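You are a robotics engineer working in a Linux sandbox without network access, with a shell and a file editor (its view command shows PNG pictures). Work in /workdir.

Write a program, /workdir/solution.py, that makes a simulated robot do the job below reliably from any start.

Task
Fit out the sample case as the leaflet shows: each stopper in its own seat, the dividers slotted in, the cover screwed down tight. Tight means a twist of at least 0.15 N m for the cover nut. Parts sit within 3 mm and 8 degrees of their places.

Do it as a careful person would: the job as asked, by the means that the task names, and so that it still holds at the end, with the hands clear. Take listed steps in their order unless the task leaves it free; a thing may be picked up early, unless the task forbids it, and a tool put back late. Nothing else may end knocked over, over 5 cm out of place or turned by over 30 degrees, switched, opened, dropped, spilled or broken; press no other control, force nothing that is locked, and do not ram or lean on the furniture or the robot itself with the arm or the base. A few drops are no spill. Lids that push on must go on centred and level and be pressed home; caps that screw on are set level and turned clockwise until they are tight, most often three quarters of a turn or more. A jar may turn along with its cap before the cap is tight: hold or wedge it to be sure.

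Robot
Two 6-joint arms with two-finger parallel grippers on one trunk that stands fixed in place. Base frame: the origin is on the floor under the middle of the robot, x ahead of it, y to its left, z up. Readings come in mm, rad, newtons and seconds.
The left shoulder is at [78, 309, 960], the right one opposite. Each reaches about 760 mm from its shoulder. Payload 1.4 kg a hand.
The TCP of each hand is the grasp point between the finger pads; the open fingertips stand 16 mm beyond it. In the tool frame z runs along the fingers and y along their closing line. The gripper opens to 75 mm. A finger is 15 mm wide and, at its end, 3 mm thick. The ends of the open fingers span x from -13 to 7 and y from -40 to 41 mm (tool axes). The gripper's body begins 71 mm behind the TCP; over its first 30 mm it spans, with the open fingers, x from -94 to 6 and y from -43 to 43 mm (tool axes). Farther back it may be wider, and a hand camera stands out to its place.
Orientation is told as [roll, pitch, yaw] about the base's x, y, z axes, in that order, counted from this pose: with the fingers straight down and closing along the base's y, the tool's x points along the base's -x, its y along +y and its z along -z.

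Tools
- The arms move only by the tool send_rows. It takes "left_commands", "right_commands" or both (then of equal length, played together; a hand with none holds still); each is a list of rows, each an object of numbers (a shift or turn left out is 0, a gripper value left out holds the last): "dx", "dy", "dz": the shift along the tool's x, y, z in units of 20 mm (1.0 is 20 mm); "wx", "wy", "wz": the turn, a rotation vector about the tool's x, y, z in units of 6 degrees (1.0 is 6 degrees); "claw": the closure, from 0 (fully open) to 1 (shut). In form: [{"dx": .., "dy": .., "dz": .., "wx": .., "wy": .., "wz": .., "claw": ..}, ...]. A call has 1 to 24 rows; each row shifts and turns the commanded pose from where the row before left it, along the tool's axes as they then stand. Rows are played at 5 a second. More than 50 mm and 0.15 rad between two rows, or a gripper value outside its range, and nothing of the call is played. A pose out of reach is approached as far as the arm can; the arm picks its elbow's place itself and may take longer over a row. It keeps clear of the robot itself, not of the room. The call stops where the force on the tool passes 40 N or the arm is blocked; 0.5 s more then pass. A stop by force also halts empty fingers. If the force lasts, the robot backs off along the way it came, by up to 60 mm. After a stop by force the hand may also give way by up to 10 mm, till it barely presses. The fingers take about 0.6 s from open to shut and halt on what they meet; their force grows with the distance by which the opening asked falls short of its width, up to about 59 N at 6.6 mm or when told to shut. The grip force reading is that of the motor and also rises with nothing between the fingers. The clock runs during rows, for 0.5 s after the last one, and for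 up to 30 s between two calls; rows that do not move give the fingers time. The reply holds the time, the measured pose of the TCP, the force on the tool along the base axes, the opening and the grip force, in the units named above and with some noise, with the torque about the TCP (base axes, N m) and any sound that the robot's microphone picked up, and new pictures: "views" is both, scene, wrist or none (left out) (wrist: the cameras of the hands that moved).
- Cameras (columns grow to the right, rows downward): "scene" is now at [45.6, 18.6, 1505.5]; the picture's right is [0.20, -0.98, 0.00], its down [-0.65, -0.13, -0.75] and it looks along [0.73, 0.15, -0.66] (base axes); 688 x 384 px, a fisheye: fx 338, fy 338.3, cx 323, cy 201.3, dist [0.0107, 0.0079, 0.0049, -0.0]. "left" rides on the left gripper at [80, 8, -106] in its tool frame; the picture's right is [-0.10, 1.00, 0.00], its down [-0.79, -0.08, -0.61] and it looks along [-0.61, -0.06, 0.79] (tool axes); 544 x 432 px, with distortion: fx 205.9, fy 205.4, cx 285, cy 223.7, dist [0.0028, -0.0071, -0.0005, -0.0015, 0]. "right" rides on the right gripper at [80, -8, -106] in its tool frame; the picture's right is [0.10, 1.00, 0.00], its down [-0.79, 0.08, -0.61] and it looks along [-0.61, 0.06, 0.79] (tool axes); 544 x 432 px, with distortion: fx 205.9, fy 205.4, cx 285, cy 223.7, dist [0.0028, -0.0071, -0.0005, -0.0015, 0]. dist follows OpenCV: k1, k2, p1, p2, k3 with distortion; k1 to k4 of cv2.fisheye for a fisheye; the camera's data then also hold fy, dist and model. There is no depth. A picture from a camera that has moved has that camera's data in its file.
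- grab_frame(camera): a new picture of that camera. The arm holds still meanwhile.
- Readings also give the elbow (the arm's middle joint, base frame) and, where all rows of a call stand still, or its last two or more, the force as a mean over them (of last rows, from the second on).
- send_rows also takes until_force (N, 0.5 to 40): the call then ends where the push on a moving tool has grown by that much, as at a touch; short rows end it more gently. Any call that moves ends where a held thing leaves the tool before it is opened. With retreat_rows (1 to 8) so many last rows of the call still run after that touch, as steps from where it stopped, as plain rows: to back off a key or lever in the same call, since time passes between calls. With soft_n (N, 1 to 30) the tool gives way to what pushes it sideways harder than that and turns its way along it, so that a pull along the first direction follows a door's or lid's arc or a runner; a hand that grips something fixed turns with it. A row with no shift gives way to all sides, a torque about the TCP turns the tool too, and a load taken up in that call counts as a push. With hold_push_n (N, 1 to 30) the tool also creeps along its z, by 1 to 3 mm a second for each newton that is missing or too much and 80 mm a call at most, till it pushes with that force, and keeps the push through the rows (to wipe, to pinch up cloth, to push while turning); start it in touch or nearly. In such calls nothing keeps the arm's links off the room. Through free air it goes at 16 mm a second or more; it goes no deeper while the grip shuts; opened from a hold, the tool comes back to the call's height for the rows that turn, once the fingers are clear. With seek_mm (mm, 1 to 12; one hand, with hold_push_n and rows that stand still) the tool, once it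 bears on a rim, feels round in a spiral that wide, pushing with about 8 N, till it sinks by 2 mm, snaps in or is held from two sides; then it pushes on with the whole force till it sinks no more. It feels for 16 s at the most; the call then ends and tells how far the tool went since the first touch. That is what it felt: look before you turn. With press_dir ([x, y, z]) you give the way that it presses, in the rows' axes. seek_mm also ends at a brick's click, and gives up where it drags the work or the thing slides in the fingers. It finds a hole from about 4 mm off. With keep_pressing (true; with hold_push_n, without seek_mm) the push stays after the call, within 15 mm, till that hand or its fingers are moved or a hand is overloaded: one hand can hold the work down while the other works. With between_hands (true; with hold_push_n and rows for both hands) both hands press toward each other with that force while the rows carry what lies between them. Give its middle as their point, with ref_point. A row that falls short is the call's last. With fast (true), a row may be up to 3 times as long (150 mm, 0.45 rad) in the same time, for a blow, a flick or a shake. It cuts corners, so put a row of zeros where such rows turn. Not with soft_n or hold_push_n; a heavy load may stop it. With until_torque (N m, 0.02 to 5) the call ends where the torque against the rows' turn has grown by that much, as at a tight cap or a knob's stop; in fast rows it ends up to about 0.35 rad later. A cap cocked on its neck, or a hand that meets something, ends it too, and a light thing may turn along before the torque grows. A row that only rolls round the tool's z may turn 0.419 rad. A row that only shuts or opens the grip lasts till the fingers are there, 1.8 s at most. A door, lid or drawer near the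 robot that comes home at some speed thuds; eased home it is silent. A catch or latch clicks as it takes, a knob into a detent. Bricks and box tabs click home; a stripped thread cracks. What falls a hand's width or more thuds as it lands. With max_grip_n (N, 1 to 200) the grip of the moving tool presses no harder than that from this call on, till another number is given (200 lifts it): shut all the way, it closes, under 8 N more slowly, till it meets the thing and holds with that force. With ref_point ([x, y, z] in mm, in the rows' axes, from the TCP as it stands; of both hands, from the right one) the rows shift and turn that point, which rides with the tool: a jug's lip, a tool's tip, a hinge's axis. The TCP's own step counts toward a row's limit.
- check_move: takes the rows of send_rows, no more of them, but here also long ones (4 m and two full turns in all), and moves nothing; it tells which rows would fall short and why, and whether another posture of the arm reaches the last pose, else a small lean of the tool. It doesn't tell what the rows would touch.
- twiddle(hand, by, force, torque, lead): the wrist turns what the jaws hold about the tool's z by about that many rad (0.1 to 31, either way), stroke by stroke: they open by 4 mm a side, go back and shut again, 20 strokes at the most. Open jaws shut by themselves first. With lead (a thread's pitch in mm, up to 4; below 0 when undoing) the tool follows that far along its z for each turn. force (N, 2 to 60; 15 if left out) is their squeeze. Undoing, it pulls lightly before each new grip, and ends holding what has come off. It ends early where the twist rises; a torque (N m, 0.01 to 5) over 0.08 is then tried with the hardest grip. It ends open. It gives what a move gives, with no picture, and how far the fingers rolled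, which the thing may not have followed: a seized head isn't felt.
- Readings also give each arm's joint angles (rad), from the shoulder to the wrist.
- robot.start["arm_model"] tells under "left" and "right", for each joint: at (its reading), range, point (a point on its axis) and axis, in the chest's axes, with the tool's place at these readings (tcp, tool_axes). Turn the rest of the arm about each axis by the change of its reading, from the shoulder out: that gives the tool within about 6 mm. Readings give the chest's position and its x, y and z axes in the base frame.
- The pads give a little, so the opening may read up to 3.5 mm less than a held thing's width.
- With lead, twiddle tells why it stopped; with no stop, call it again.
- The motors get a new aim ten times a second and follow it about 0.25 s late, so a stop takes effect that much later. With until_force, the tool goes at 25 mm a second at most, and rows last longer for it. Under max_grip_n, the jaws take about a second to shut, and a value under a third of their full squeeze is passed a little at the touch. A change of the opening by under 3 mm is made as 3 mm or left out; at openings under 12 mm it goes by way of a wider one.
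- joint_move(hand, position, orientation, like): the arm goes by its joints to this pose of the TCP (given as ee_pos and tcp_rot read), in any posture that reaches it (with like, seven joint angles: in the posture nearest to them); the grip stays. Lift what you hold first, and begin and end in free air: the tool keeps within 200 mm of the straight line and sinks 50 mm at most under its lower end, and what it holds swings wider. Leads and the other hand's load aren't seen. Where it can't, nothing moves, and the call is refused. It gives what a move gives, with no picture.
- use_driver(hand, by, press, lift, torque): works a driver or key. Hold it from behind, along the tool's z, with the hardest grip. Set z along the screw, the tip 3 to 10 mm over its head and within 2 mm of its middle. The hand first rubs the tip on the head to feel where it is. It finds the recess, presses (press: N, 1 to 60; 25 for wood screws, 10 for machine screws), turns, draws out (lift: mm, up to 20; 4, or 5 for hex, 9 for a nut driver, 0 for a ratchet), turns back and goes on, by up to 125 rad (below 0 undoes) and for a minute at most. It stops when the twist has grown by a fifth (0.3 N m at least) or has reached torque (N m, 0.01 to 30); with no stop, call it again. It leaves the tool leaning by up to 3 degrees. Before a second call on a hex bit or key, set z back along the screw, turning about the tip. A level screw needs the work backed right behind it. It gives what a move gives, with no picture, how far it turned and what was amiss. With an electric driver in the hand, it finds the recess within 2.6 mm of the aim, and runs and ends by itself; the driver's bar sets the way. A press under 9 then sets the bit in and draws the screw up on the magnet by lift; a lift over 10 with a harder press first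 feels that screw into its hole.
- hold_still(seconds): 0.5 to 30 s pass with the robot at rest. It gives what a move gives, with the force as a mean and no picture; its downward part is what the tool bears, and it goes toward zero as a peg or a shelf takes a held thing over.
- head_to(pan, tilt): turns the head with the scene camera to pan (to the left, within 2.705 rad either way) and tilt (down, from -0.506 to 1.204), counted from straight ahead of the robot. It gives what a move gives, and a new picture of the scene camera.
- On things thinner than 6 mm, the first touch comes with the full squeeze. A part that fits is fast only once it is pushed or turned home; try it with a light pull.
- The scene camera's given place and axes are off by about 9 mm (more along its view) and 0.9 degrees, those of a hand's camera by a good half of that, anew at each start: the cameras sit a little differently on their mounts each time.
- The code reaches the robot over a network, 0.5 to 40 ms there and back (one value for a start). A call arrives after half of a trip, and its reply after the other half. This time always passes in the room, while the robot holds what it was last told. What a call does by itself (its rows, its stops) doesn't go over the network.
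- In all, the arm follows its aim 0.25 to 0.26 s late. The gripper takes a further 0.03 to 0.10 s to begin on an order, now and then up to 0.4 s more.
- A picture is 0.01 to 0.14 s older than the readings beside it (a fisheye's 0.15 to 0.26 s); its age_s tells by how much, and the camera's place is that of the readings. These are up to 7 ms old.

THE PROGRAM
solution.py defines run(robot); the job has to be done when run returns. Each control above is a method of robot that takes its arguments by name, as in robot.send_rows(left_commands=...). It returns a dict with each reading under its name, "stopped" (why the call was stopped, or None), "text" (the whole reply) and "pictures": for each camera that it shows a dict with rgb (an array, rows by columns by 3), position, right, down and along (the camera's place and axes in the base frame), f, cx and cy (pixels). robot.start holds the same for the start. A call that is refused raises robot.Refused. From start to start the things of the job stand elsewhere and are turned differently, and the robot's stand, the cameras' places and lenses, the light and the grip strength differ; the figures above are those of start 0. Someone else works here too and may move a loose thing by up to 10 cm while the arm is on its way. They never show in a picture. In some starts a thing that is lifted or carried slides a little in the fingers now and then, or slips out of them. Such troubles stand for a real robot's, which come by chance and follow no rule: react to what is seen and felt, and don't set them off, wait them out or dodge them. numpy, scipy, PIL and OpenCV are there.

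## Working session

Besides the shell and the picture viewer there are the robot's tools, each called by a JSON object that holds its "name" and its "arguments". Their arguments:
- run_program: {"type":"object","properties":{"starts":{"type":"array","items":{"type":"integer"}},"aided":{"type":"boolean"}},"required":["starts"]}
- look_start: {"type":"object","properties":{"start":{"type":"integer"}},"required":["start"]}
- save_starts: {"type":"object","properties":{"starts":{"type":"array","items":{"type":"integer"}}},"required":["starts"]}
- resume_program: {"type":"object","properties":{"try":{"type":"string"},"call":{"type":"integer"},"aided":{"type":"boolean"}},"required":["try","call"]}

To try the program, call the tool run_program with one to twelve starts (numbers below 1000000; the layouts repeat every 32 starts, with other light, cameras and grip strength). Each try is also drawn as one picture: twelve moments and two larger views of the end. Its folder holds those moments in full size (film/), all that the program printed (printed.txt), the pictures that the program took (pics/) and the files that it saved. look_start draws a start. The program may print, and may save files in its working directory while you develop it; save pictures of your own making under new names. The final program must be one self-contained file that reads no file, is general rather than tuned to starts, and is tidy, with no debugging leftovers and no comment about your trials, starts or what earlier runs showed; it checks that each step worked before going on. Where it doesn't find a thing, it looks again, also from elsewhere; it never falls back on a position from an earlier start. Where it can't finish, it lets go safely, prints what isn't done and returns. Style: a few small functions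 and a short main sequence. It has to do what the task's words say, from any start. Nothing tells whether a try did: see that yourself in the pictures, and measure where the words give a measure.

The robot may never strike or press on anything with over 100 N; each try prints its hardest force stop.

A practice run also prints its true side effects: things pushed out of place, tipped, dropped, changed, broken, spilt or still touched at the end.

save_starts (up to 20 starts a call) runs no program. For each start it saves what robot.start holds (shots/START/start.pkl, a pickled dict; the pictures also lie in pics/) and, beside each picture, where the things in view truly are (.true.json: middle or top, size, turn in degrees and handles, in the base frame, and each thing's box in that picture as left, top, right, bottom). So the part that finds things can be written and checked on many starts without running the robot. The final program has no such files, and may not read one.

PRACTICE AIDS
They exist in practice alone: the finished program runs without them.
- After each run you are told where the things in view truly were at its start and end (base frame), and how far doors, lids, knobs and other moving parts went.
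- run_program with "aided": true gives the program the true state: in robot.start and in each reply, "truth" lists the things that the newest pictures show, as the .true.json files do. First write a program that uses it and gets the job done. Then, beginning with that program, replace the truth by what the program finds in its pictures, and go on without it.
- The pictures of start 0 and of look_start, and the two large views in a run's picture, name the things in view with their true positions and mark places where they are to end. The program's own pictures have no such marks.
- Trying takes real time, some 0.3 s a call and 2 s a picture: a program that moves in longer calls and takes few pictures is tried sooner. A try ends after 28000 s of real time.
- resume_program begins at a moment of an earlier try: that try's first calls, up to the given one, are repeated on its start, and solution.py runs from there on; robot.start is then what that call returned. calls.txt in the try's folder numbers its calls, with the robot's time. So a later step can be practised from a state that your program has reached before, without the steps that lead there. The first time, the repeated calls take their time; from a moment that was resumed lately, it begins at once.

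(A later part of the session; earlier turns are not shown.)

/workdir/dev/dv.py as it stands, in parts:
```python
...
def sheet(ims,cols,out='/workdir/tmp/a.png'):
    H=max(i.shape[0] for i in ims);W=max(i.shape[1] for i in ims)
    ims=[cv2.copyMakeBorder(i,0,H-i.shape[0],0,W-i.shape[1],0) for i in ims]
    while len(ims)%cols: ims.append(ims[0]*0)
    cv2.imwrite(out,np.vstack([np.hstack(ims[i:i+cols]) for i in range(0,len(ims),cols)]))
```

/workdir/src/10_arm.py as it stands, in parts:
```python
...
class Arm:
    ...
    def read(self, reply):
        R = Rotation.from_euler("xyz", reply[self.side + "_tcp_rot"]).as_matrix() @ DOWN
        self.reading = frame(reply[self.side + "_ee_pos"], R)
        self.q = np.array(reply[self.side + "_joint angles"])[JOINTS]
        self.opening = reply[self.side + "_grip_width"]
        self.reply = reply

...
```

```bash
cd /workdir; cat src/10_arm.py; cat src/20_vision.py; cat src/30_models.py
```

```text
import cv2
import numpy as np
from scipy.ndimage import gaussian_filter1d, map_coordinates
from scipy.spatial import ConvexHull
from scipy.spatial.transform import Rotation

TABLE = 740.0
DOWN = np.diag([-1.0, 1.0, -1.0])
JOINTS = [0, 1, 3, 4, 5, 6]
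LAG = np.array([4.5, 21, 14, 11, 9, 8]) / 1000     # how far a sliding joint trails its command
BIAS = np.array([0, -2, -2, -2, 0, 0]) / 1000


class Trouble(Exception):
    """A step that could not be done."""


def frame(p=(0, 0, 0), R=np.eye(3)):
    T = np.eye(4)
    T[:3, :3], T[:3, 3] = R, p
    return T


def turn(v):
    return cv2.Rodrigues(np.asarray(v, float))[0]


def angle(R):
    return Rotation.from_matrix(R[:3, :3]).as_rotvec()


def flat(x, y, z, yaw=0.0):
    return frame((x, y, z), turn((0, 0, np.radians(yaw))))


def heading(v):
    return np.degrees(np.arctan2(v[1], v[0]))


def put(T, points):
    return np.asarray(points, float) @ T[:3, :3].T + T[:3, 3]


def moved(T, shift):
    return frame(T[:3, 3] + shift, T[:3, :3])


def tool(p, azimuth, lean, roll=0.0):
    """The hand at p, its fingers leaning from straight down toward the azimuth."""
    R = turn((0, 0, np.radians(azimuth))) @ turn((0, -np.radians(lean), 0)) @ DOWN
    return frame(p, R @ turn((0, 0, -np.radians(roll))))


def between(A, B, s):
    return frame(A[:3, 3] + s * (B[:3, 3] - A[:3, 3]), A[:3, :3] @ turn(s * angle(A[:3, :3].T @ B[:3, :3])))


inv = np.linalg.inv
norm = np.linalg.norm


class Arm:
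    def __init__(self, robot, side):
        self.robot, self.side = robot, side
        model, chest = robot.start["arm_model"][side], np.array(robot.start["chest position"])
        self.at, self.range = np.array(model["at"])[JOINTS], np.array(model["range"])[JOINTS]
        self.points, self.axes = np.array(model["point"])[JOINTS] + chest, np.array(model["axis"])[JOINTS]
        self.axes /= norm(self.axes, axis=1)[:, None]
        self.rest = frame(np.array(model["tcp"]) + chest, turn(angle(np.array(model["tool_axes"]).T)))
        self.q = self.at
        self.read(robot.start)
        self.aim = self.reading

    def fk(self, q):
        """The tool's pose and its Jacobian."""
        T, axes, points = np.eye(4), [], []
        for axis, point, change in zip(self.axes, self.points, q - self.at):
            axes.append(T[:3, :3] @ axis)
            points.append(put(T, point))
            R = turn(axis * change)
            T = T @ frame(point - R @ point, R)
        T = T @ self.rest
        return T, np.vstack([np.cross(axes, T[:3, 3] - points).T, np.transpose(axes)])

    def ik(self, goal, q):
        """Joint angles for a pose, and by how many mm they miss it."""
        for _ in range(40):
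            T, J = self.fk(q)
            miss = np.r_[goal[:3, 3] - T[:3, 3], 200 * cv2.Rodrigues(goal[:3, :3] @ T[:3, :3].T)[0].ravel()]
            if norm(miss) < 0.02:
                break
            J[3:] *= 200
            step = np.linalg.solve(J.T @ J + 25 * np.eye(6), J.T @ miss)
            q = np.clip(q + step * min(1, 0.4 / np.abs(step).max()), self.low, self.high)
        return q, norm(miss)

    low = property(lambda s: np.maximum(s.range[:, 0] + 0.04, [-9, -9, 0.42, -9, -9, -9]))
    high = property(lambda s: s.range[:, 1] - 0.04)

    def read(self, reply):
        R = Rotation.from_euler("xyz", reply[self.side + "_tcp_rot"]).as_matrix() @ DOWN
        self.reading = frame(reply[self.side + "_ee_pos"], R)
        self.q = np.array(reply[self.side + "_joint angles"])[JOINTS]
        self.opening = reply[self.side + "_grip_width"]
        self.reply = reply

    def sync(self):
        """Makes the commanded pose known by commanding the present one outright."""
        rpy = Rotation.from_matrix(self.reading[:3, :3] @ DOWN).as_euler("xyz")
        self.aim = self.reading
        self.read(self.robot.joint_move(hand=self.side, position=self.aim[:3, 3].tolist(), orientation=rpy.tolist()))

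    def play(self, commands, claw=None, **options):
        """Plays joint commands, one a row."""
        rows = []
        for q in commands:
            start, goal = self.aim, self.fk(q)[0]
            whole = inv(start) @ goal
            n = int(max(norm(whole[:3, 3]) / 48, norm(angle(whole)) / 0.14)) + 1
            for k in range(n):
                pose = between(start, goal, (k + 1) / n)
                step, self.aim = inv(self.aim) @ pose, pose
                values = np.r_[step[:3, 3] / 20, np.degrees(angle(step)) / 6].tolist()
                rows.append(dict(zip(("dx", "dy", "dz", "wx", "wy", "wz"), values)))
        if claw is not None:
            rows[0]["claw"] = float(claw)
        for k in range(0, len(rows), 24):
            self.read(self.robot.send_rows(**{self.side + "_commands": rows[k:k + 24]}, **options))
            if self.reply["stopped"]:
                print("stopped:", self.reply["stopped"])
                self.sync()
                return False
        return True

    def follow(self, path, **options):
        """Follows a path of joint angles, commanding ahead by what friction holds back."""
        path = np.array(path)
        way = np.clip(np.diff(np.vstack([self.q, path]), axis=0) / 0.004, -1, 1)
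        commands = list(path + BIAS + way * LAG)
        return self.play(commands + commands[-1:], **options)

    def glide(self, *goals, step=30.0, **options):
        start, path = self.reading, [self.q]
        for goal in goals:
            whole = inv(start) @ goal
            n = int(max(norm(whole[:3, 3]), 280 * norm(angle(whole))) / step) + 1
            for k in range(n):
                q, miss = self.ik(between(start, goal, (k + 1) / n), path[-1])
                path.append(q)
            if miss > 1: print("miss", miss, goal[:3, 3])
            start = goal
        return self.follow(path[1:], **options)


# ---------------------------------------------------------------- seeing
# Things are unions of convex bodies. Their outlines are fitted to the colour edges of a picture.

COLOURS = dict(table=(196, 180, 142), wood=(105, 58, 38), felt=(28, 56, 38), slot=(35, 18, 12), brass=(170, 120, 35),
               board=(56, 55, 60), cork=(190, 135, 85), pale=(200, 160, 110), brown=(135, 80, 45),
               black=(26, 24, 24), ply=(195, 148, 88), steel=(105, 98, 92), hand=(62, 60, 60), other=(90, 80, 70))
NAMES = list(COLOURS)


def tone(rgb):
    """Brightness and two hues, in which shading counts for little."""
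    return np.log(np.asarray(rgb, np.float32) + 10) @ np.float32([[0.12, 0.8, 0.3], [0.12, -0.8, 0.3], [0.12, 0, -0.6]])


TONES = tone([COLOURS[name] for name in NAMES])


class Body:
    def __init__(self, points, colour, trust=1.0):
        hull = ConvexHull(points)
        self.corners, self.colour, self.trust = hull.points[hull.vertices], NAMES.index(colour), trust
        self.middle = (self.corners.min(0) + self.corners.max(0)) / 2
        self.radius = norm(self.corners - self.middle, axis=1).max()
        self.planes = np.unique(hull.equations.round(6), axis=0)
        pairs = [(i, j, np.delete(hull.simplices[i], k)) for i, row in enumerate(hull.neighbors)
                 for k, j in enumerate(row) if i < j and hull.equations[i, :3] @ hull.equations[j, :3] < 0.99999]
        self.faces = hull.equations[[(i, j) for i, j, _ in pairs]]
        self.edges = hull.points[[ends for _, _, ends in pairs]]

    def outline(self, eye):
        facing = self.faces[..., :3] @ eye + self.faces[..., 3] > 0
        return self.edges[facing[:, 0] != facing[:, 1]]

    def hit(self, eye, rays):
        """How far each ray goes before it meets the body."""
        far = np.full(len(rays), np.inf)
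        to = self.middle - eye
        near = np.flatnonzero(to @ to - (rays @ to) ** 2 < self.radius ** 2)
        slope = rays[near] @ self.planes[:, :3].T + 1e-12
        cross = -(self.planes[:, :3] @ eye + self.planes[:, 3]) / slope
        enter, leave = np.where(slope < 0, cross, 0).max(1), np.where(slope > 0, cross, np.inf).min(1)
        far[near] = np.where(enter < leave, enter, np.inf)
        return far


class Thing:
    def __init__(self, name, bodies, pose=np.eye(4)):
        self.name, self.bodies, self.pose = name, bodies, pose
        self.seen, self.match, self.spread = 0.0, 0.0, np.eye(6)

    place = property(lambda self: self.pose[:3, 3])
    yaw = property(lambda self: heading(self.pose[:3, 0]))


class View:
    """A picture, and the pose of its camera."""

    def __init__(self, picture, pose=None):
        self.data, self.rgb = picture, picture["rgb"].astype(np.float32)
        axes = np.transpose([picture[k] for k in ("right", "down", "along")])
        self.pose = frame(picture["position"], turn(angle(axes))) if pose is None else pose
        self.tones = cv2.GaussianBlur(tone(self.rgb), (0, 0), 0.7)

    def pixels(self, points):
        c, (k1, k2, k3, k4, *_) = put(inv(self.pose), points), self.data["dist"]
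        x, y = np.moveaxis(c[..., :2] / np.maximum(c[..., 2:], 1.0), -1, 0)
        r2 = np.clip(x * x + y * y, 1e-12, 5)
        if self.data["model"] == "fisheye":
            t = np.arctan(np.sqrt(r2))
            k = t * (1 + k1 * t ** 2 + k2 * t ** 4 + k3 * t ** 6 + k4 * t ** 8) / np.sqrt(r2)
            x, y = x * k, y * k
        else:
            k = 1 + k1 * r2 + k2 * r2 ** 2
            x, y = x * k + 2 * k3 * x * y + k4 * (r2 + 2 * x * x), y * k + k3 * (r2 + 2 * y * y) + 2 * k4 * x * y
        return np.stack([self.data["f"] * x + self.data["cx"], self.data["fy"] * y + self.data["cy"]], -1)

    def sample(self, image, uv):
        uv = uv.astype(np.float32)
        return cv2.remap(image, uv[..., 0], uv[..., 1], cv2.INTER_CUBIC, borderMode=cv2.BORDER_REPLICATE)

    def cast(self, things, points):
        """For the ray to each point: the number of the first body met, and its distance."""
        rays = points - self.pose[:3, 3]
        rays /= norm(rays, axis=1)[:, None]
        far = np.array([body.hit(put(inv(t.pose), self.pose[:3, 3]), rays @ t.pose[:3, :3])
                        for t in things for body in t.bodies])
        return np.where(np.isfinite(far.min(0)), far.argmin(0), -1), far.min(0)

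    def outlines(self, things, wanted, gap=3.0):
        """Points on the visible outlines of the wanted things, with what is expected at either side."""
        eye, f, found = self.pose[:3, 3], self.data["f"], []
        bodies = [(t, body) for t in things for body in t.bodies]
        for number, (thing, body) in enumerate(bodies):
            if thing in wanted and body.trust:
                ends = put(thing.pose, body.outline(put(inv(thing.pose), eye)))
                rays = (ends - eye) / norm(ends - eye, axis=2)[..., None]
                length = np.r_[0, np.cumsum(norm(rays[:, 1] - rays[:, 0], axis=1))] * f
                at = np.arange(gap / 2, length[-1], gap)
                edge = np.searchsorted(length, at) - 1
                share = ((at - length[edge]) / np.diff(length)[edge])[:, None]
                points = ends[edge, 0] * (1 - share) + ends[edge, 1] * share
                out = np.cross(points - eye, ends[edge, 1] - ends[edge, 0])
                out *= (np.sign(out @ (eye - put(thing.pose, body.middle))) / norm(out, axis=1))[:, None]
                found.append(np.c_[points, out, np.full(len(at), number)])
        found = np.vstack(found)
        uv, size = self.pixels(found[:, :3]), np.array(self.rgb.shape[1::-1])
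        found = found[np.all((uv > 4) & (uv < size - 5), 1) & (put(inv(self.pose), found[:, :3])[:, 2] > 20)]
        points, out, number = found[:, :3], found[:, 3:6], found[:, 6].astype(int)
        far = norm(points - eye, axis=1)
        nudge = out * (far / f)[:, None]
        first, depth = self.cast(things, np.vstack([points + k * nudge for k in (-0.2, -1.2, 0.4, 1.8)]))
        first, depth = first.reshape(4, -1), depth.reshape(4, -1)
        colours = np.array([body.colour for _, body in bodies] + [NAMES.index("other")])[first]
        good = (first[0] == number) & (colours[1] == colours[0]) & (colours[2] == colours[3]) \
            & (colours[2] != colours[0]) & (depth[2:].min(0) > far - 0.04 * far)
        owners = np.array([wanted.index(t) if t in wanted else -1 for t, _ in bodies])
        trust = np.array([body.trust for _, body in bodies])
        return points[good], out[good], owners[number[good]], trust[number[good]], colours[0, good], colours[2, good]

    def edges(self, points, out, inside, outside, reach):
        """How like the expected edge the picture is, at each whole pixel across the outline."""
        uv = self.pixels(points)
        along = self.pixels(points + np.cross(out, points - self.pose[:3, 3]) * 0.002) - uv
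        normal = along[:, ::-1] * [1, -1] / norm(along, axis=1)[:, None]
        normal *= np.sign(((self.pixels(points + 0.3 * out) - uv) * normal).sum(1))[:, None]
        line = uv[:, None] + normal[:, None] * np.arange(-reach - 1, reach + 2)[:, None]
        tones = self.sample(self.tones, line)
        change, wanted = tones[:, 2:] - tones[:, :-2], TONES[outside] - TONES[inside]
        size = norm(wanted, axis=1)[:, None]
        rise = np.maximum(np.einsum("nlc,nc->nl", change, wanted / size), 0)
        rise *= rise / (norm(change, axis=2) + 1e-3)
        peak = rise / (np.maximum(rise, np.maximum(np.roll(rise, 1, 1), np.roll(rise, -1, 1))) + 1e-6)
        return uv, normal, np.tanh((rise / (0.3 * size + 0.02)) ** 2) * peak ** 3

    def sharpen(self, uv, normal, offset):
        """The edge near each offset, to a fraction of a pixel."""
        steps = np.arange(-2.5, 2.6, 0.5)
        rgb = self.sample(self.rgb, uv[:, None] + normal[:, None] * (offset[:, None] + steps)[..., None])
        slope = np.einsum("nlc,nc->nl", rgb[:, 2:] - rgb[:, :-2], rgb[:, -2] - rgb[:, 1])
        weight = np.maximum(slope - 0.5 * slope.max(1)[:, None], 0) + 1e-6
        return offset + weight @ steps[1:-1] / weight.sum(1)


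def twist(v):
    return frame(v[:3], turn(v[3:]))


def spread(mm, degrees):
    return np.r_[np.broadcast_to(mm, 3), np.radians(np.broadcast_to(degrees, 3))]


def on_table(mm, degrees):
    return spread((mm, mm, 0), (0, 0, degrees))


def fit(view, things, loose, wanted=None, sway=None):
    """Moves the loose things ({thing: spread}) and, with sway (pivot, spread, things that ride along),
    the camera, until the outlines of the wanted things lie on the picture's edges."""
    wanted = list(wanted or loose)
    pivot, swing, riders = sway or (np.eye(4), np.zeros(6), [])
    scale = np.concatenate([swing] + list(loose.values()))
    free = np.flatnonzero(scale)
    camera, starts = view.pose, {t: t.pose for t in list(loose) + riders}

    def apply(x):
        v = np.zeros(len(scale))
        v[free] = x * scale[free]
        shift = pivot @ twist(v[:6]) @ inv(pivot)
        view.pose = shift @ camera
        for thing, start in starts.items():
            thing.pose = shift @ start if thing in riders else start
        for thing, own in zip(loose, v[6:].reshape(-1, 6)):
            thing.pose = thing.pose @ twist(own)

    def slopes(points, out, owner, uv, normal):
        pull = out * (((view.pixels(points + 0.1 * out) - uv) * normal).sum(1) / 0.1)[:, None]
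        movers = [(pivot, -1.0 * np.array([t not in riders for t in wanted]))]
        movers += [(thing.pose, np.array([t is thing for t in wanted])) for thing in loose]
        parts = [np.c_[pull @ T[:3, :3], np.cross(points - T[:3, 3], pull) @ T[:3, :3]] * follows[owner, None]
                 for T, follows in movers]
        return (np.hstack(parts) * scale)[:, free]

    x, rng = np.zeros(len(free)), np.random.default_rng(0)
    for stage in range(4):
        points, out, owner, trust, inside, outside = view.outlines(things, wanted, 3.0 if stage else 4.0)
        if len(points) < 6:
            apply(0 * x)
            for thing in wanted:
                thing.seen = thing.match = 0.0
            return
        uv, normal, _ = view.edges(points, out, inside, outside, 0)
        J = slopes(points, out, owner, uv, normal)
        doubt = max(np.percentile(norm(J, axis=1), 80) / (1, 3.5, 99, 99)[stage], 1.0)
        reach = int(min(2.5 * doubt + 3, 60))
        score = view.edges(points, out, inside, outside, reach)[2]
        if stage < 2:
            x = x + search(score * trust[:, None], J, x, doubt, 1 / (1, 3.5)[stage], rng)
        else:
            close = score * np.exp(-(np.arange(-reach, reach + 1) / 2.5) ** 2)
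            offset, weight = view.sharpen(uv, normal, close.argmax(1) - reach), close.max(1) * trust
            step = np.zeros(len(x))
            for width in (2.0, 1.2, 0.8, 0.6, 0.6):
                w = weight / (1 + ((offset - J @ step) / width) ** 2) ** 2
                info = (J.T * w) @ J + np.eye(len(x))
                step = np.linalg.solve(info, (J.T * w) @ offset - x)
            x = x + step
        apply(x)
    hits = (close.max(1) > 0.25) & (np.abs(offset - J @ step) < 1.2)
    for k, thing in enumerate(wanted):
        thing.seen = trust[owner == k].sum()
        thing.match = (trust * hits)[owner == k].sum() / (thing.seen + 3)


def search(score, J, x, doubt, width, rng):
    """The step that puts most outline points on edges: tries many, then narrows down around the best."""
    reach, rows = score.shape[1] // 2, np.arange(len(score))
    best = np.zeros((1, len(x)))
    for blur in np.geomspace(max(doubt / 3, 0.8), 0.8, 6):
        soft = np.tanh(gaussian_filter1d(score, blur, axis=1, mode="constant") * blur * 2)
        soft[:, [0, -1]] = 0
        if len(best) == 1:
            tries = rng.normal(size=(1500, len(x))) * 1.2 * width
        else:
            shape = np.linalg.cholesky(inv(J.T @ J / len(J) / blur ** 2 * len(x) / 2 + np.eye(len(x)) * 4 / width ** 2))
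            tries = np.repeat(best, 50, 0) + rng.normal(size=(50 * len(best), len(x))) @ shape.T
        tries = np.vstack([best, tries])
        at = np.clip(np.rint(tries @ J.T).astype(int) + reach, 0, 2 * reach)
        worth = soft[rows, at].sum(1) - (0.5 + 0.002 * len(rows)) * ((x + tries) ** 2).sum(1)
        best = tries[np.argsort(-worth)[:12]]
    return best[0]


# ---------------------------------------------------------------- what the things look like

def block(xs, ys, zs, colour, bevel=0.0, trust=1.0):
    corners = np.array([(x, y, z) for x in xs for y in ys for z in zs], float)
    inward = -np.sign(corners - corners.mean(0)) * bevel
    return Body(np.vstack([corners + inward * keep for keep in 1 - np.eye(3)]), colour, trust)


def lathe(profile, colour, pose=np.eye(4), trust=1.0, sides=24):
    """A body of revolution about z, from (radius, height) pairs."""
    around = np.arange(sides) * 2 * np.pi / sides
    return Body(put(pose, [(r * np.cos(a), r * np.sin(a), z) for r, z in profile for a in around]), colour, trust)


G = dict(top=47.0, floor=10.0, inx=68.0, iny=148.0, outx=78.0, outy=166.0, bevel=1.0, sx=60.0, sy=158.0)


def case_bodies(G=G):
    top, floor, inx, iny, ox, oy = (G[k] for k in ("top", "floor", "inx", "iny", "outx", "outy"))
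    bodies = [block((-ox, ox), (-oy, oy), (0, floor - 0.1), "wood", trust=0.3), block((-inx, inx), (-iny, iny), (1, floor), "felt", trust=0)]
    for s in (-1, 1):
        bodies += [block((s * inx, s * ox), (-oy, oy), (floor - G["bevel"], top), "wood", G["bevel"]),
                   block((-ox, ox), (s * iny, s * oy), (floor - G["bevel"], top), "wood", G["bevel"])]
        bodies += [lathe([(3, top), (3, 59), (2, 60)], "brass", flat(s * G["sx"], t * G["sy"], 0), 0.5, 12) for t in (-1, 1)]
    return bodies


def finger_bodies(side):
    """One finger with its gripping face on y = 0, then the block that it slides on."""
    def piece(*rows):
        return Body([(x, side * y, z) for z, xs, ys in rows for x in xs for y in ys], "hand")
    return [piece((16, (6, -5), (0, 2.2)), (-8, (6.8, -12), (0.3, 6.3))),
            piece((-8, (6.8, -12), (0.3, 6.3)), (-50, (6.8, -40), (3, 24.5)), (-61, (6.8, -48), (4, 23.5)))]


def palm_bodies():
    return [block((-94, 9), (-62, 62), (-120, -59), "hand", trust=0)]
```

```bash
cd /workdir; cat dev/dv.py; cat dev/e7.py; cat tmp/t1.py; cat dev/zoom.py; cat dev/vis.py
```

```text
import glob,pickle,sys,time
import numpy as np
np.set_printoptions(suppress=True,precision=2,linewidth=200)
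for f in ('10_arm','20_vision','30_models'): exec(compile(open(f'/workdir/src/{f}.py').read(),f,'exec'))
def draw(view,things,wanted,k=2,box=None,gamma=0.8,flip=True):
    im=cv2.resize((255*(view.rgb[:,:,::-1]/255)**gamma).astype(np.uint8),None,fx=k,fy=k,interpolation=cv2.INTER_CUBIC)
    P=view.outlines(things,wanted,3.0)[0]
    for u in view.pixels(P): cv2.circle(im,tuple(np.int32((u+.5)*k*16-8)),int(14),(255,255,0),-1,cv2.LINE_AA,4)
    if box: im=im[int(box[1]*k):int(box[3]*k),int(box[0]*k):int(box[2]*k)]
    return im[::-1,::-1].copy() if flip else im
def sheet(ims,cols,out='/workdir/tmp/a.png'):
    H=max(i.shape[0] for i in ims);W=max(i.shape[1] for i in ims)
    ims=[cv2.copyMakeBorder(i,0,H-i.shape[0],0,W-i.shape[1],0) for i in ims]
    while len(ims)%cols: ims.append(ims[0]*0)
    cv2.imwrite(out,np.vstack([np.hstack(ims[i:i+cols]) for i in range(0,len(ims),cols)]))
import pickle
np.set_printoptions(suppress=True,precision=1,linewidth=200)
def run(robot):
    A={s:Arm(robot,s) for s in ('left','right')}
    for a in A.values(): a.sync()
    out=[]
    def shot(a,tag):
        r=robot.grab_frame(camera=a.side); out.append(dict(tag=tag,side=a.side,pic=r['pictures'][a.side],q=a.q,T=a.reading,w=a.opening,truth=r.get('truth')))
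    def go(a,p,lean,roll=0,az=None,tag=None,claw=None):
        if az is None: az=heading(np.array(p)-a.points[0])
        T=tool(p,az,lean,roll)
        q,m=a.ik(T,a.q)
        if m>1: print('unreachable',p,lean,roll,m); return
        n=int(np.abs(q-a.q).max()/0.1)+2
        a.follow(np.linspace(a.q,q,n+1)[1:],claw=claw); a.glide(T)
        print(a.side,p,a.reading[:3,3]-p,np.degrees(angle(a.reading@inv(T))))
        if tag: shot(a,tag)
    L,R=A['left'],A['right']
    go(L,[380,420,950],10); go(R,[380,-420,950],10)
    r=robot.head_to(pan=0,tilt=0.9); r=robot.grab_frame(camera='scene'); out.append(dict(tag='scene',side='scene',pic=r['pictures']['scene'],truth=r.get('truth')))
    tr={t['name']:np.array(t['centre']) for t in r['truth']}
    c=tr['sample case']-[582,12,770]
    for a,s in ((R,-1),(L,1)):
        go(a,[480,s*420,860],10)
        for claw in (0,.25,.5,.75,1):
            a.play([a.q]*5,claw=claw); shot(a,'claw')
        go(a,[480,s*300,900],10,claw=0)
        for p,lean,roll,az in (([540,s*150,900],25,0,None),([580,s*100,850],32,0,None),([570,s*20,840],32,0,None),([620,s*140,835],35,0,None),([550,s*80,835],30,0,0),
              ([560,s*130,850],15,-s*90,None),([575,s*110,830],22,-s*100,None),([560,s*50,835],22,-s*100,None),([540,s*-10,835],25,-s*60,None),([550,s*-20,840],28,s*60,None),
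              ([560,s*50,835],22,s*100,None),([590,s*140,835],20,s*100,None),([530,s*130,835],12,s*50,None),([500,s*100,835],15,0,None),([530,s*180,830],30,0,-s*60),([560,s*180,840],40,0,-s*70)):
            go(a,np.array(p)+c,lean,roll,az,'case')
        go(a,[460,s*60,860],10); go(a,[450,s*80,810],5,tag='nut'); go(a,[440,s*80,810],0,s*70,tag='nut'); go(a,[430,s*60,800],25,tag='nut')
        go(a,[480,s*300,900],10)
        if s<0:
            b=tr['plastic-top stopper']*[1,1,0]
            for p,lean,roll in (([-10,0,860],12,0),([-40,60,825],10,0),([-40,-60,825],10,0),([0,0,830],30,0),([-70,80,815],30,0),([-70,-70,815],30,0),([-30,0,830],5,90),([-30,0,830],5,-90),([20,70,825],22,0),([20,-70,825],22,0)):
                go(a,b+p,lean,roll,tag='tray')
            for p,lean,roll in (([640,-320,840],40,0),([660,-320,830],35,90),([660,-320,830],35,-90),([620,-300,830],35,45),([680,-200,850],45,90),([680,-120,850],48,100),([670,-100,860],50,50)):
                go(a,p,lean,roll,tag='rack')
        else:
            for p,lean,roll in (([560,320,880],22,0),([560,320,800],22,0),([480,300,800],5,0),([560,320,810],10,90),([560,320,810],10,-90),([640,320,810],38,0)):
                go(a,p,lean,roll,tag='cover')
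            go(a,[560,300,880],22)
            for p,lean,roll in (([680,120,860],48,-100),): go(a,p,lean,roll,tag='rack')
        go(a,[480,s*400,920],10)
    pickle.dump(out,open('shots.pkl','wb'))
exec(open('dev/dv.py').read())
ims=[];M={}
for run in ('010_start0','010_start4'):
  S=pickle.load(open(f'runs/{run}/shots.pkl','rb'))
  for side in ('right','left'):
    table=Thing('table',[block((370,1000),(-590,590),(700,740),'table',trust=0)])
    rel=[]
    for s in [s for s in S if s['tag']=='claw' and s['side']==side]:
        v=View(s['pic']); T=s['T']
        b=[]
        hand=Thing('hand',palm_bodies(),T)
        for sg in (-1,1):
            for x in finger_bodies(sg): hand.bodies.append(Body(x.corners+[0,sg*s['w']/2,0],'hand'))
        t0=time.time()
        fit(v,[table,hand],{hand:spread(5,0.5)})
        d=inv(T)@hand.pose
        print(run,side,s['w'],(inv(T)@v.pose)[:3,3],d[:3,3],np.degrees(angle(d)),round(hand.seen),round(hand.match,2),round(time.time()-t0,2))
        if s['w']>70 or 15<s['w']<20: ims.append(draw(v,[table,hand],[hand],1.6,(60,170,490,350)))
sheet(ims,2)
import cv2,numpy as np
def zoom(rgb,box,k,gain=1.0,grid=20,gamma=1.0):
    """box x0,y0,x1,y1 in pixel indices; ticks give pixel coordinates"""
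    x0,y0,x1,y1=box
    im=np.clip(255*(rgb[y0:y1,x0:x1,::-1]*gain/255.)**gamma,0,255).astype(np.uint8)
    im=cv2.resize(im,None,fx=k,fy=k,interpolation=cv2.INTER_CUBIC)
    if grid:
        for x in range(-(-x0//grid)*grid,x1,grid):
            cv2.putText(im,str(x),(int((x-x0+.5)*k)-12,11),0,0.38,(0,255,255),1)
            for y in range(-(-y0//grid)*grid,y1,grid): cv2.circle(im,(int((x-x0+.5)*k),int((y-y0+.5)*k)),1,(0,255,255),-1)
        for y in range(-(-y0//grid)*grid,y1,grid): cv2.putText(im,str(y),(0,int((y-y0+.5)*k)+4),0,0.38,(0,255,255),1)
    return im
import numpy as np, cv2
def project(pic, P, pos=None, A=None):
    pos = pic['position'] if pos is None else pos
    A = np.array([pic['right'],pic['down'],pic['along']]) if A is None else A
    c=(np.asarray(P,float)-pos)@A.T
    z=np.maximum(c[...,2],1e-3); x,y=c[...,0]/z,c[...,1]/z; d=pic['dist']; r2=x*x+y*y
    if pic['model']=='fisheye':
        r=np.sqrt(r2)+1e-9; t=np.arctan(r); s=t*(1+d[0]*t**2+d[1]*t**4+d[2]*t**6+d[3]*t**8)/r
        x,y=x*s,y*s
    else:
        r2=np.minimum(r2,4); k=1+d[0]*r2+d[1]*r2**2+d[4]*r2**3
        x,y=x*k+2*d[2]*x*y+d[3]*(r2+2*x*x), y*k+d[2]*(r2+2*y*y)+2*d[3]*x*y
    return np.stack([pic['f']*x+pic['cx'],pic['fy']*y+pic['cy']],-1)
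def topview(pic,z,xr,yr,s=1.0,**kw):
    xs=np.arange(xr[1],xr[0],-1/s); ys=np.arange(yr[1],yr[0],-1/s)
    X,Y=np.meshgrid(xs,ys,indexing='ij')
    uv=project(pic,np.stack([X,Y,0*X+z],-1),**kw).astype(np.float32)
    return cv2.remap(pic['rgb'],uv[...,0],uv[...,1],cv2.INTER_CUBIC)
```

View /workdir/start0/pics/000_scene.png

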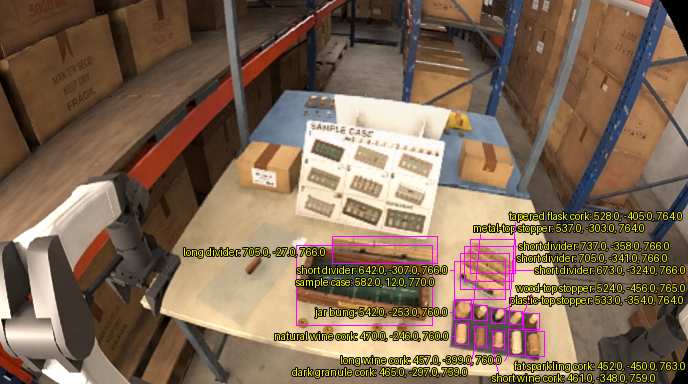

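```bash
cd /workdir; ls runs/005_start0 runs/005_start0/pics runs/010_start0 | head -80; python3 -c "
import pickle
S=pickle.load(open('runs/010_start0/shots.pkl','rb'))
for i,s in enumerate(S): print(i,s['tag'],s['side'],s.get('T') is not None and s['T'][:3,3].round(0), end=' | ')
print()
print(S[0]['truth'])
print({k:(v if k!='rgb' else v.shape) for k,v in S[0]['pic'].items()})
"
```

```text
runs/005_start0:
a0.pkl
a0.png
a1.pkl
a1.png
a10.pkl
a10.png
a11.pkl
a11.png
a12.pkl
a12.png
a13.pkl
a13.png
a14.pkl
a14.png
a15.pkl
a15.png
a16.pkl
a16.png
a2.pkl
a2.png
a3.pkl
a3.png
a4.pkl
a4.png
a5.pkl
a5.png
a6.pkl
a6.png
a7.pkl
a7.png
a8.pkl
a8.png
a9.pkl
a9.png
b0.pkl
b0.png
b1.pkl
b1.png
b2.pkl
b2.png
b3.pkl
b3.png
b4.pkl
b4.png
b5.pkl
b5.png
b6.pkl
b6.png
b7.pkl
b7.png
b8.pkl
b8.png
b9.pkl
b9.png
calls.txt
film
film.png
pics
printed.txt
solution.py

runs/005_start0/pics:
000_left.json
000_left.png
000_right.json
000_right.png
000_scene.json
000_scene.png
002_right.json
002_right.png
004_right.json
004_right.png
006_right.json
006_right.png
008_right.json
008_right.png
011_right.json
011_right.png
013_right.json
0 scene scene False | 1 claw right [ 482. -420.  859.] | 2 claw right [ 482. -420.  859.] | 3 claw right [ 482. -420.  859.] | 4 claw right [ 482. -420.  859.] | 5 claw right [ 482. -420.  859.] | 6 case right [ 542. -148.  901.] | 7 case right [ 580. -101.  849.] | 8 case right [575. -19. 844.] | 9 case right [ 619. -140.  830.] | 10 case right [550. -82. 829.] | 11 case right [ 559. -128.  848.] | 12 case right [ 576. -110.  830.] | 13 case right [560. -51. 837.] | 14 case right [542.  11. 839.] | 15 case right [548.  20. 837.] | 16 case right [559. -49. 830.] | 17 case right [ 591. -141.  834.] | 18 case right [ 531. -130.  838.] | 19 case right [ 499. -102.  832.]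 | 20 case right [ 530. -180.  828.] | 21 case right [ 560. -179.  842.] | 22 nut right [451. -79. 809.] | 23 nut right [439. -79. 808.] | 24 nut right [430. -60. 799.] | 25 tray right [ 524. -354.  857.] | 26 tray right [ 493. -295.  822.] | 27 tray right [ 493. -414.  825.] | 28 tray right [ 533. -355.  828.] | 29 tray right [ 463. -274.  814.] | 30 tray right [ 464. -424.  815.] | 31 tray right [ 503. -355.  831.] | 32 tray right [ 502. -353.  830.] | 33 tray right [ 554. -284.  828.] | 34 tray right [ 552. -425.  824.] | 35 rack right [ 640. -320.  842.] | 36 rack right [ 660. -321.  833.] | 37 rack right [ 660. -318.  833.] | 38 rack right [ 620. -300.  827.] | 39 rack right [ 680. -200.  852.] | 40 rack right [ 680. -117.  855.] | 41 rack right [ 672. -102.  868.] | 42 claw left [478. 422. 859.] | 43 claw left [478. 422. 859.] | 44 claw left [478. 422. 859.] | 45 claw left [478. 422. 859.] | 46 claw left [478. 422. 859.] | 47 case left [542. 149. 905.] | 48 case left [582. 100. 852.] | 49 case left [573.  20. 844.] | 50 case left [622. 139. 830.] | 51 case left [550.  80. 833.] | 52 case left [561. 129. 853.] | 53 case left [575. 111. 824.] | 54 case left [560.  49. 837.] | 55 case left [540.  -9. 838.] | 56 case left [550. -21. 844.] | 57 case left [557.  51. 829.] | 58 case left [588. 141. 831.] | 59 case left [529. 131. 834.] | 60 case left [500. 100. 832.] | 61 case left [530. 180. 827.] | 62 case left [561. 180. 840.] | 63 nut left [450.  81. 808.] | 64 nut left [438.  80. 806.] | 65 nut left [430.  61. 798.] | 66 cover left [562. 320. 882.] | 67 cover left [563. 321. 803.] | 68 cover left [480. 301. 796.] | 69 cover left [560. 320. 811.] | 70 cover left [642. 321. 813.] | 71 rack left [680. 121. 860.] | 
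[{'name': 'sample case', 'centre': [582.0, 12.0, 770.0], 'size': [332.0, 156.0, 60.0], 'yaw': -90.0, 'tilt': 0, 'foot_top_z': [740.0, 800.0]}, {'name': 'long wine cork', 'centre': [457.0, -399.0, 760.0], 'size': [25.0, 25.0, 54.0], 'yaw': -95.0, 'tilt': 90, 'foot_top_z': [748.0, 773.0]}, {'name': 'natural wine cork', 'centre': [470.0, -246.0, 760.0], 'size': [24.0, 24.0, 45.0], 'yaw': -95.0, 'tilt': 90, 'foot_top_z': [748.0, 772.0]}, {'name': 'fat sparkling cork', 'centre': [452.0, -450.0, 763.0], 'size': [30.0, 30.0, 48.0], 'yaw': -95.0, 'tilt': 90, 'foot_top_z': [748.0, 778.0]}, {'name': 'dark granule cork', 'centre': [465.0, -297.0, 759.0], 'size': [23.0, 23.0, 44.0], 'yaw': -95.0, 'tilt': 90, 'foot_top_z': [748.0, 771.0]}, {'name': 'short wine cork', 'centre': [461.0, -348.0, 759.0], 'size': [22.0, 22.0, 33.0], 'yaw': -95.0, 'tilt': 90, 'foot_top_z': [748.0, 770.0]}, {'name': 'plastic-top stopper', 'centre': [533.0, -354.0, 764.0], 'size': [29.0, 29.0, 32.0], 'yaw': -95.0, 'tilt': 0, 'foot_top_z': [748.0, 780.0]}, {'name': 'wood-top stopper', 'centre': [524.0, -456.0, 765.0], 'size': [34.0, 34.0, 34.0], 'yaw': -95.0, 'tilt': 0, 'foot_top_z': [748.0, 782.0]}, {'name': 'jar bung', 'centre': [542.0, -253.0, 760.0], 'size': [40.0, 40.0, 25.0], 'yaw': -95.0, 'tilt': 0, 'foot_top_z': [748.0, 773.0]}, {'name': 'metal-top stopper', 'centre': [537.0, -303.0, 764.0], 'size': [31.0, 31.0, 33.0], 'yaw': -95.0, 'tilt': 0, 'foot_top_z': [748.0, 781.0]}, {'name': 'tapered flask cork', 'centre': [528.0, -405.0, 764.0], 'size': [22.0, 22.0, 33.0], 'yaw': -95.0, 'tilt': 0, 'foot_top_z': [748.0, 781.0]}, {'name': 'long divider', 'centre': [705.0, -27.0, 766.0], 'size': [303.0, 4.0, 37.0], 'yaw': -88.0, 'tilt': 0, 'foot_top_z': [748.0, 785.0]}, {'name': 'short divider', 'centre': [642.0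, -307.0, 766.0], 'size': [143.0, 4.0, 37.0], 'yaw': -118.0, 'tilt': 0, 'foot_top_z': [748.0, 785.0]}, {'name': 'short divider', 'centre': [673.0, -324.0, 766.0], 'size': [143.0, 4.0, 37.0], 'yaw': -118.0, 'tilt': 0, 'foot_top_z': [748.0, 785.0]}, {'name': 'short divider', 'centre': [705.0, -341.0, 766.0], 'size': [143.0, 4.0, 37.0], 'yaw': -118.0, 'tilt': 0, 'foot_top_z': [748.0, 785.0]}, {'name': 'short divider', 'centre': [737.0, -358.0, 766.0], 'size': [143.0, 4.0, 37.0], 'yaw': -118.0, 'tilt': 0, 'foot_top_z': [748.0, 785.0]}]
{'position': array([3.75e+01, 1.00e-01, 1.49e+03]), 'right': array([ 0.0017, -1.    ,  0.    ]), 'down': array([-0.7833, -0.0013, -0.6217]), 'along': array([ 0.6217,  0.001 , -0.7833]), 'f': 338.0, 'cx': 323.0, 'cy': 201.3, 'fy': 338.3, 'dist': array([ 0.0107,  0.0079,  0.0049, -0.    ]), 'model': 'fisheye', 'age_s': 0.162, 'rgb': (384, 688, 3)}
```

```bash
cd /workdir; cat > tmp/s1.py <<'E'
exec(open('dev/dv.py').read())
S=pickle.load(open(f'runs/{sys.argv[1]}/shots.pkl','rb'))
k=float(sys.argv[2]); cols=int(sys.argv[3])
ims=[]
for i in sys.argv[4:]:
    s=S[int(i)]; im=(255*(s['pic']['rgb'][:,:,::-1]/255)**0.75).astype(np.uint8)
    if s['side']!='scene': im=im[::-1,::-1]
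    im=cv2.resize(im,None,fx=k,fy=k,interpolation=cv2.INTER_CUBIC); cv2.putText(im,i,(5,20),0,0.7,(0,255,255),2); ims.append(im)
sheet(ims,cols)
E
python3 tmp/s1.py 010_start0 1.6 2 7 10 13 19
```

```text
(no output)
```

View /workdir/tmp/a.png

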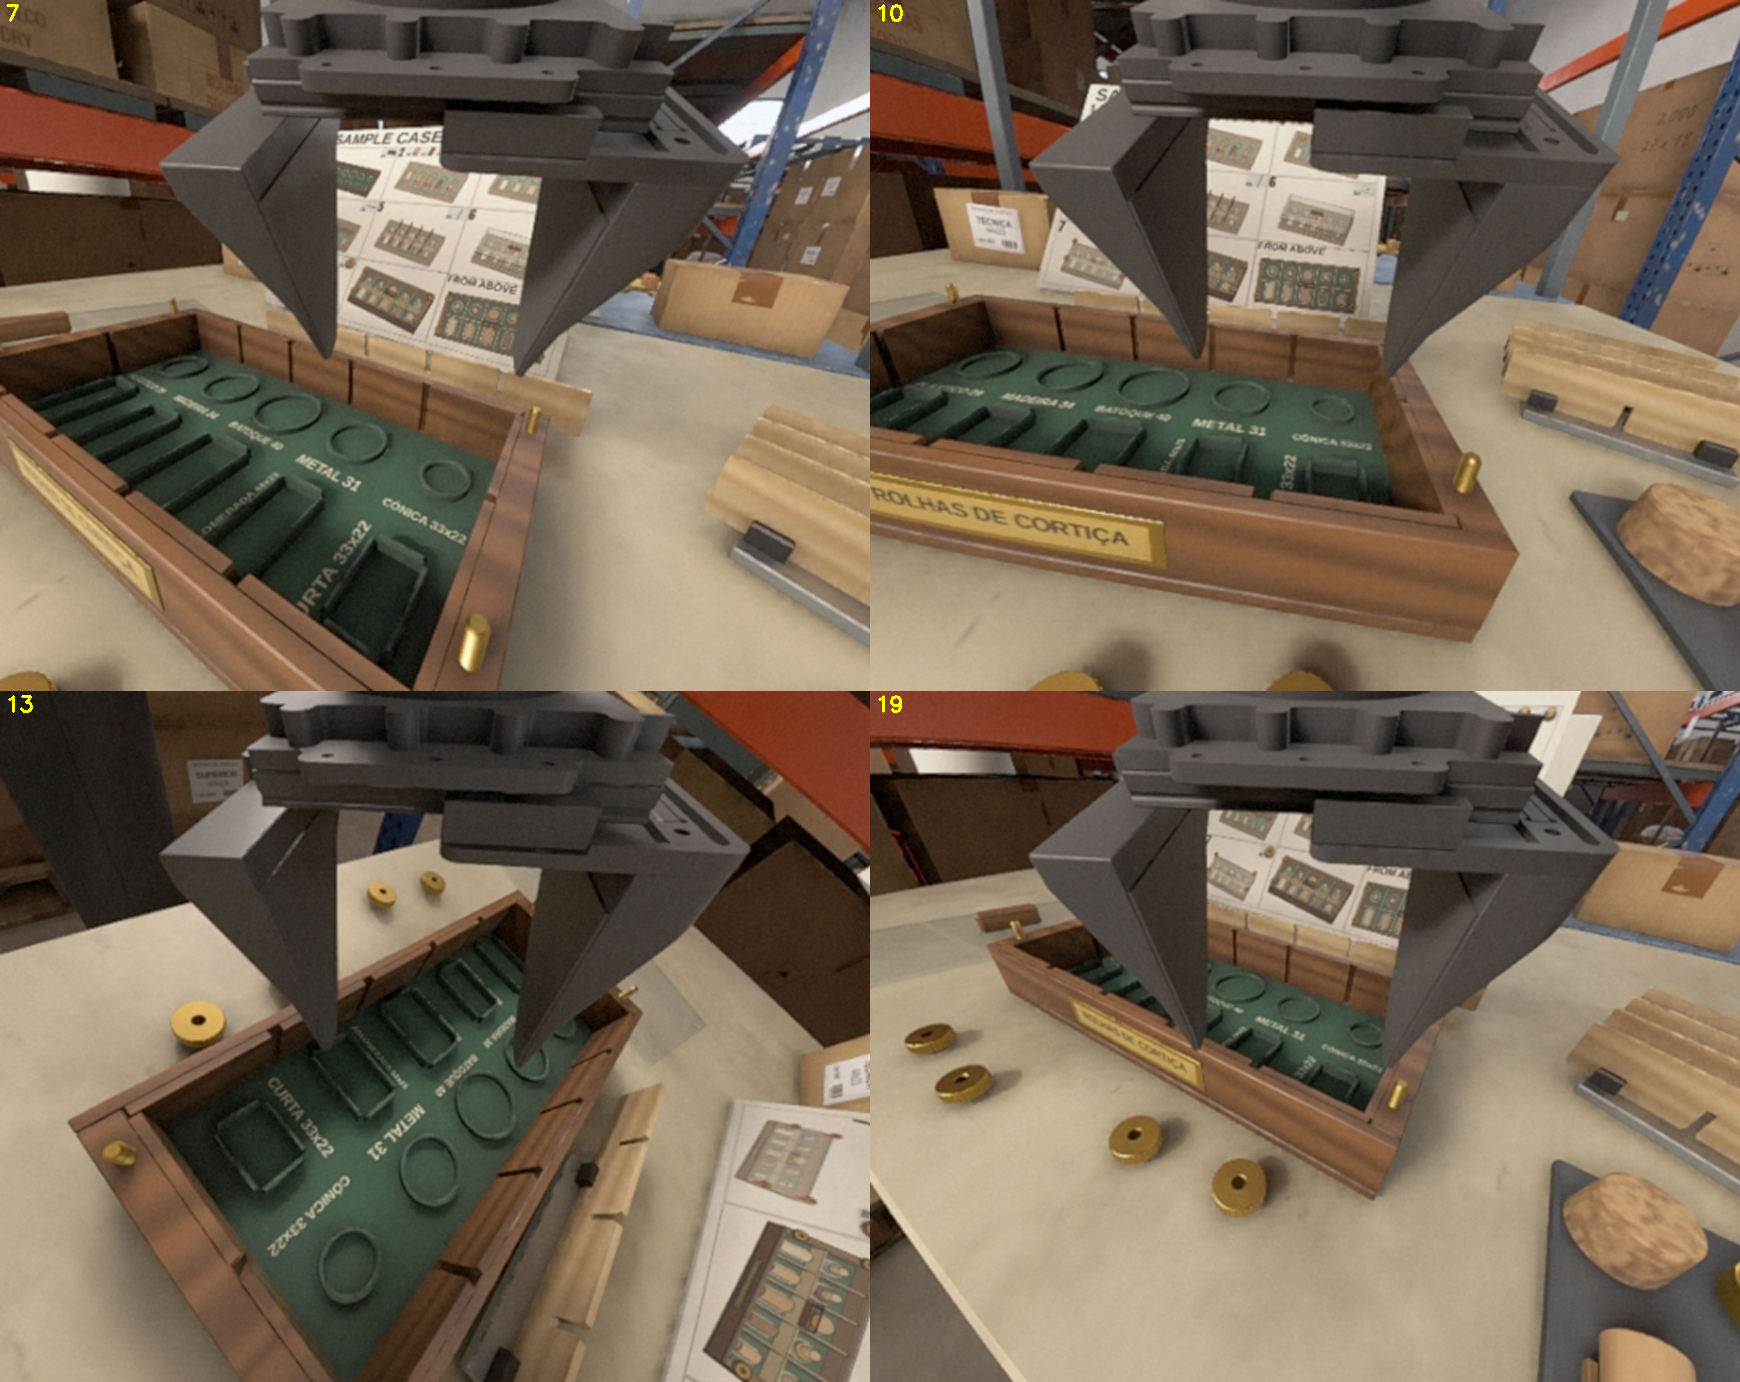

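```bash
cd /workdir; cat > tmp/s2.py <<'E'
exec(open('dev/dv.py').read())
S=pickle.load(open(f'runs/{sys.argv[1]}/shots.pkl','rb'))
k=float(sys.argv[2]); cols=int(sys.argv[3])
ims=[]
for a in sys.argv[4:]:
    i,x0,y0,x1,y1=map(int,a.split(','))
    s=S[i]; im=(255*(s['pic']['rgb'][:,:,::-1]/255)**0.7).astype(np.uint8)
    if s['side']!='scene': im=im[::-1,::-1]
    im=cv2.resize(im[y0:y1,x0:x1],None,fx=k,fy=k,interpolation=cv2.INTER_CUBIC); cv2.putText(im,str(i),(5,20),0,0.7,(0,255,255),2); ims.append(im)
sheet(ims,cols)
E
python3 tmp/s1.py 010_start0 0.9 4 9 12 17 20 21 53 58 61 35 36 37 38 39 40 41 71
```

```text
(no output)
```

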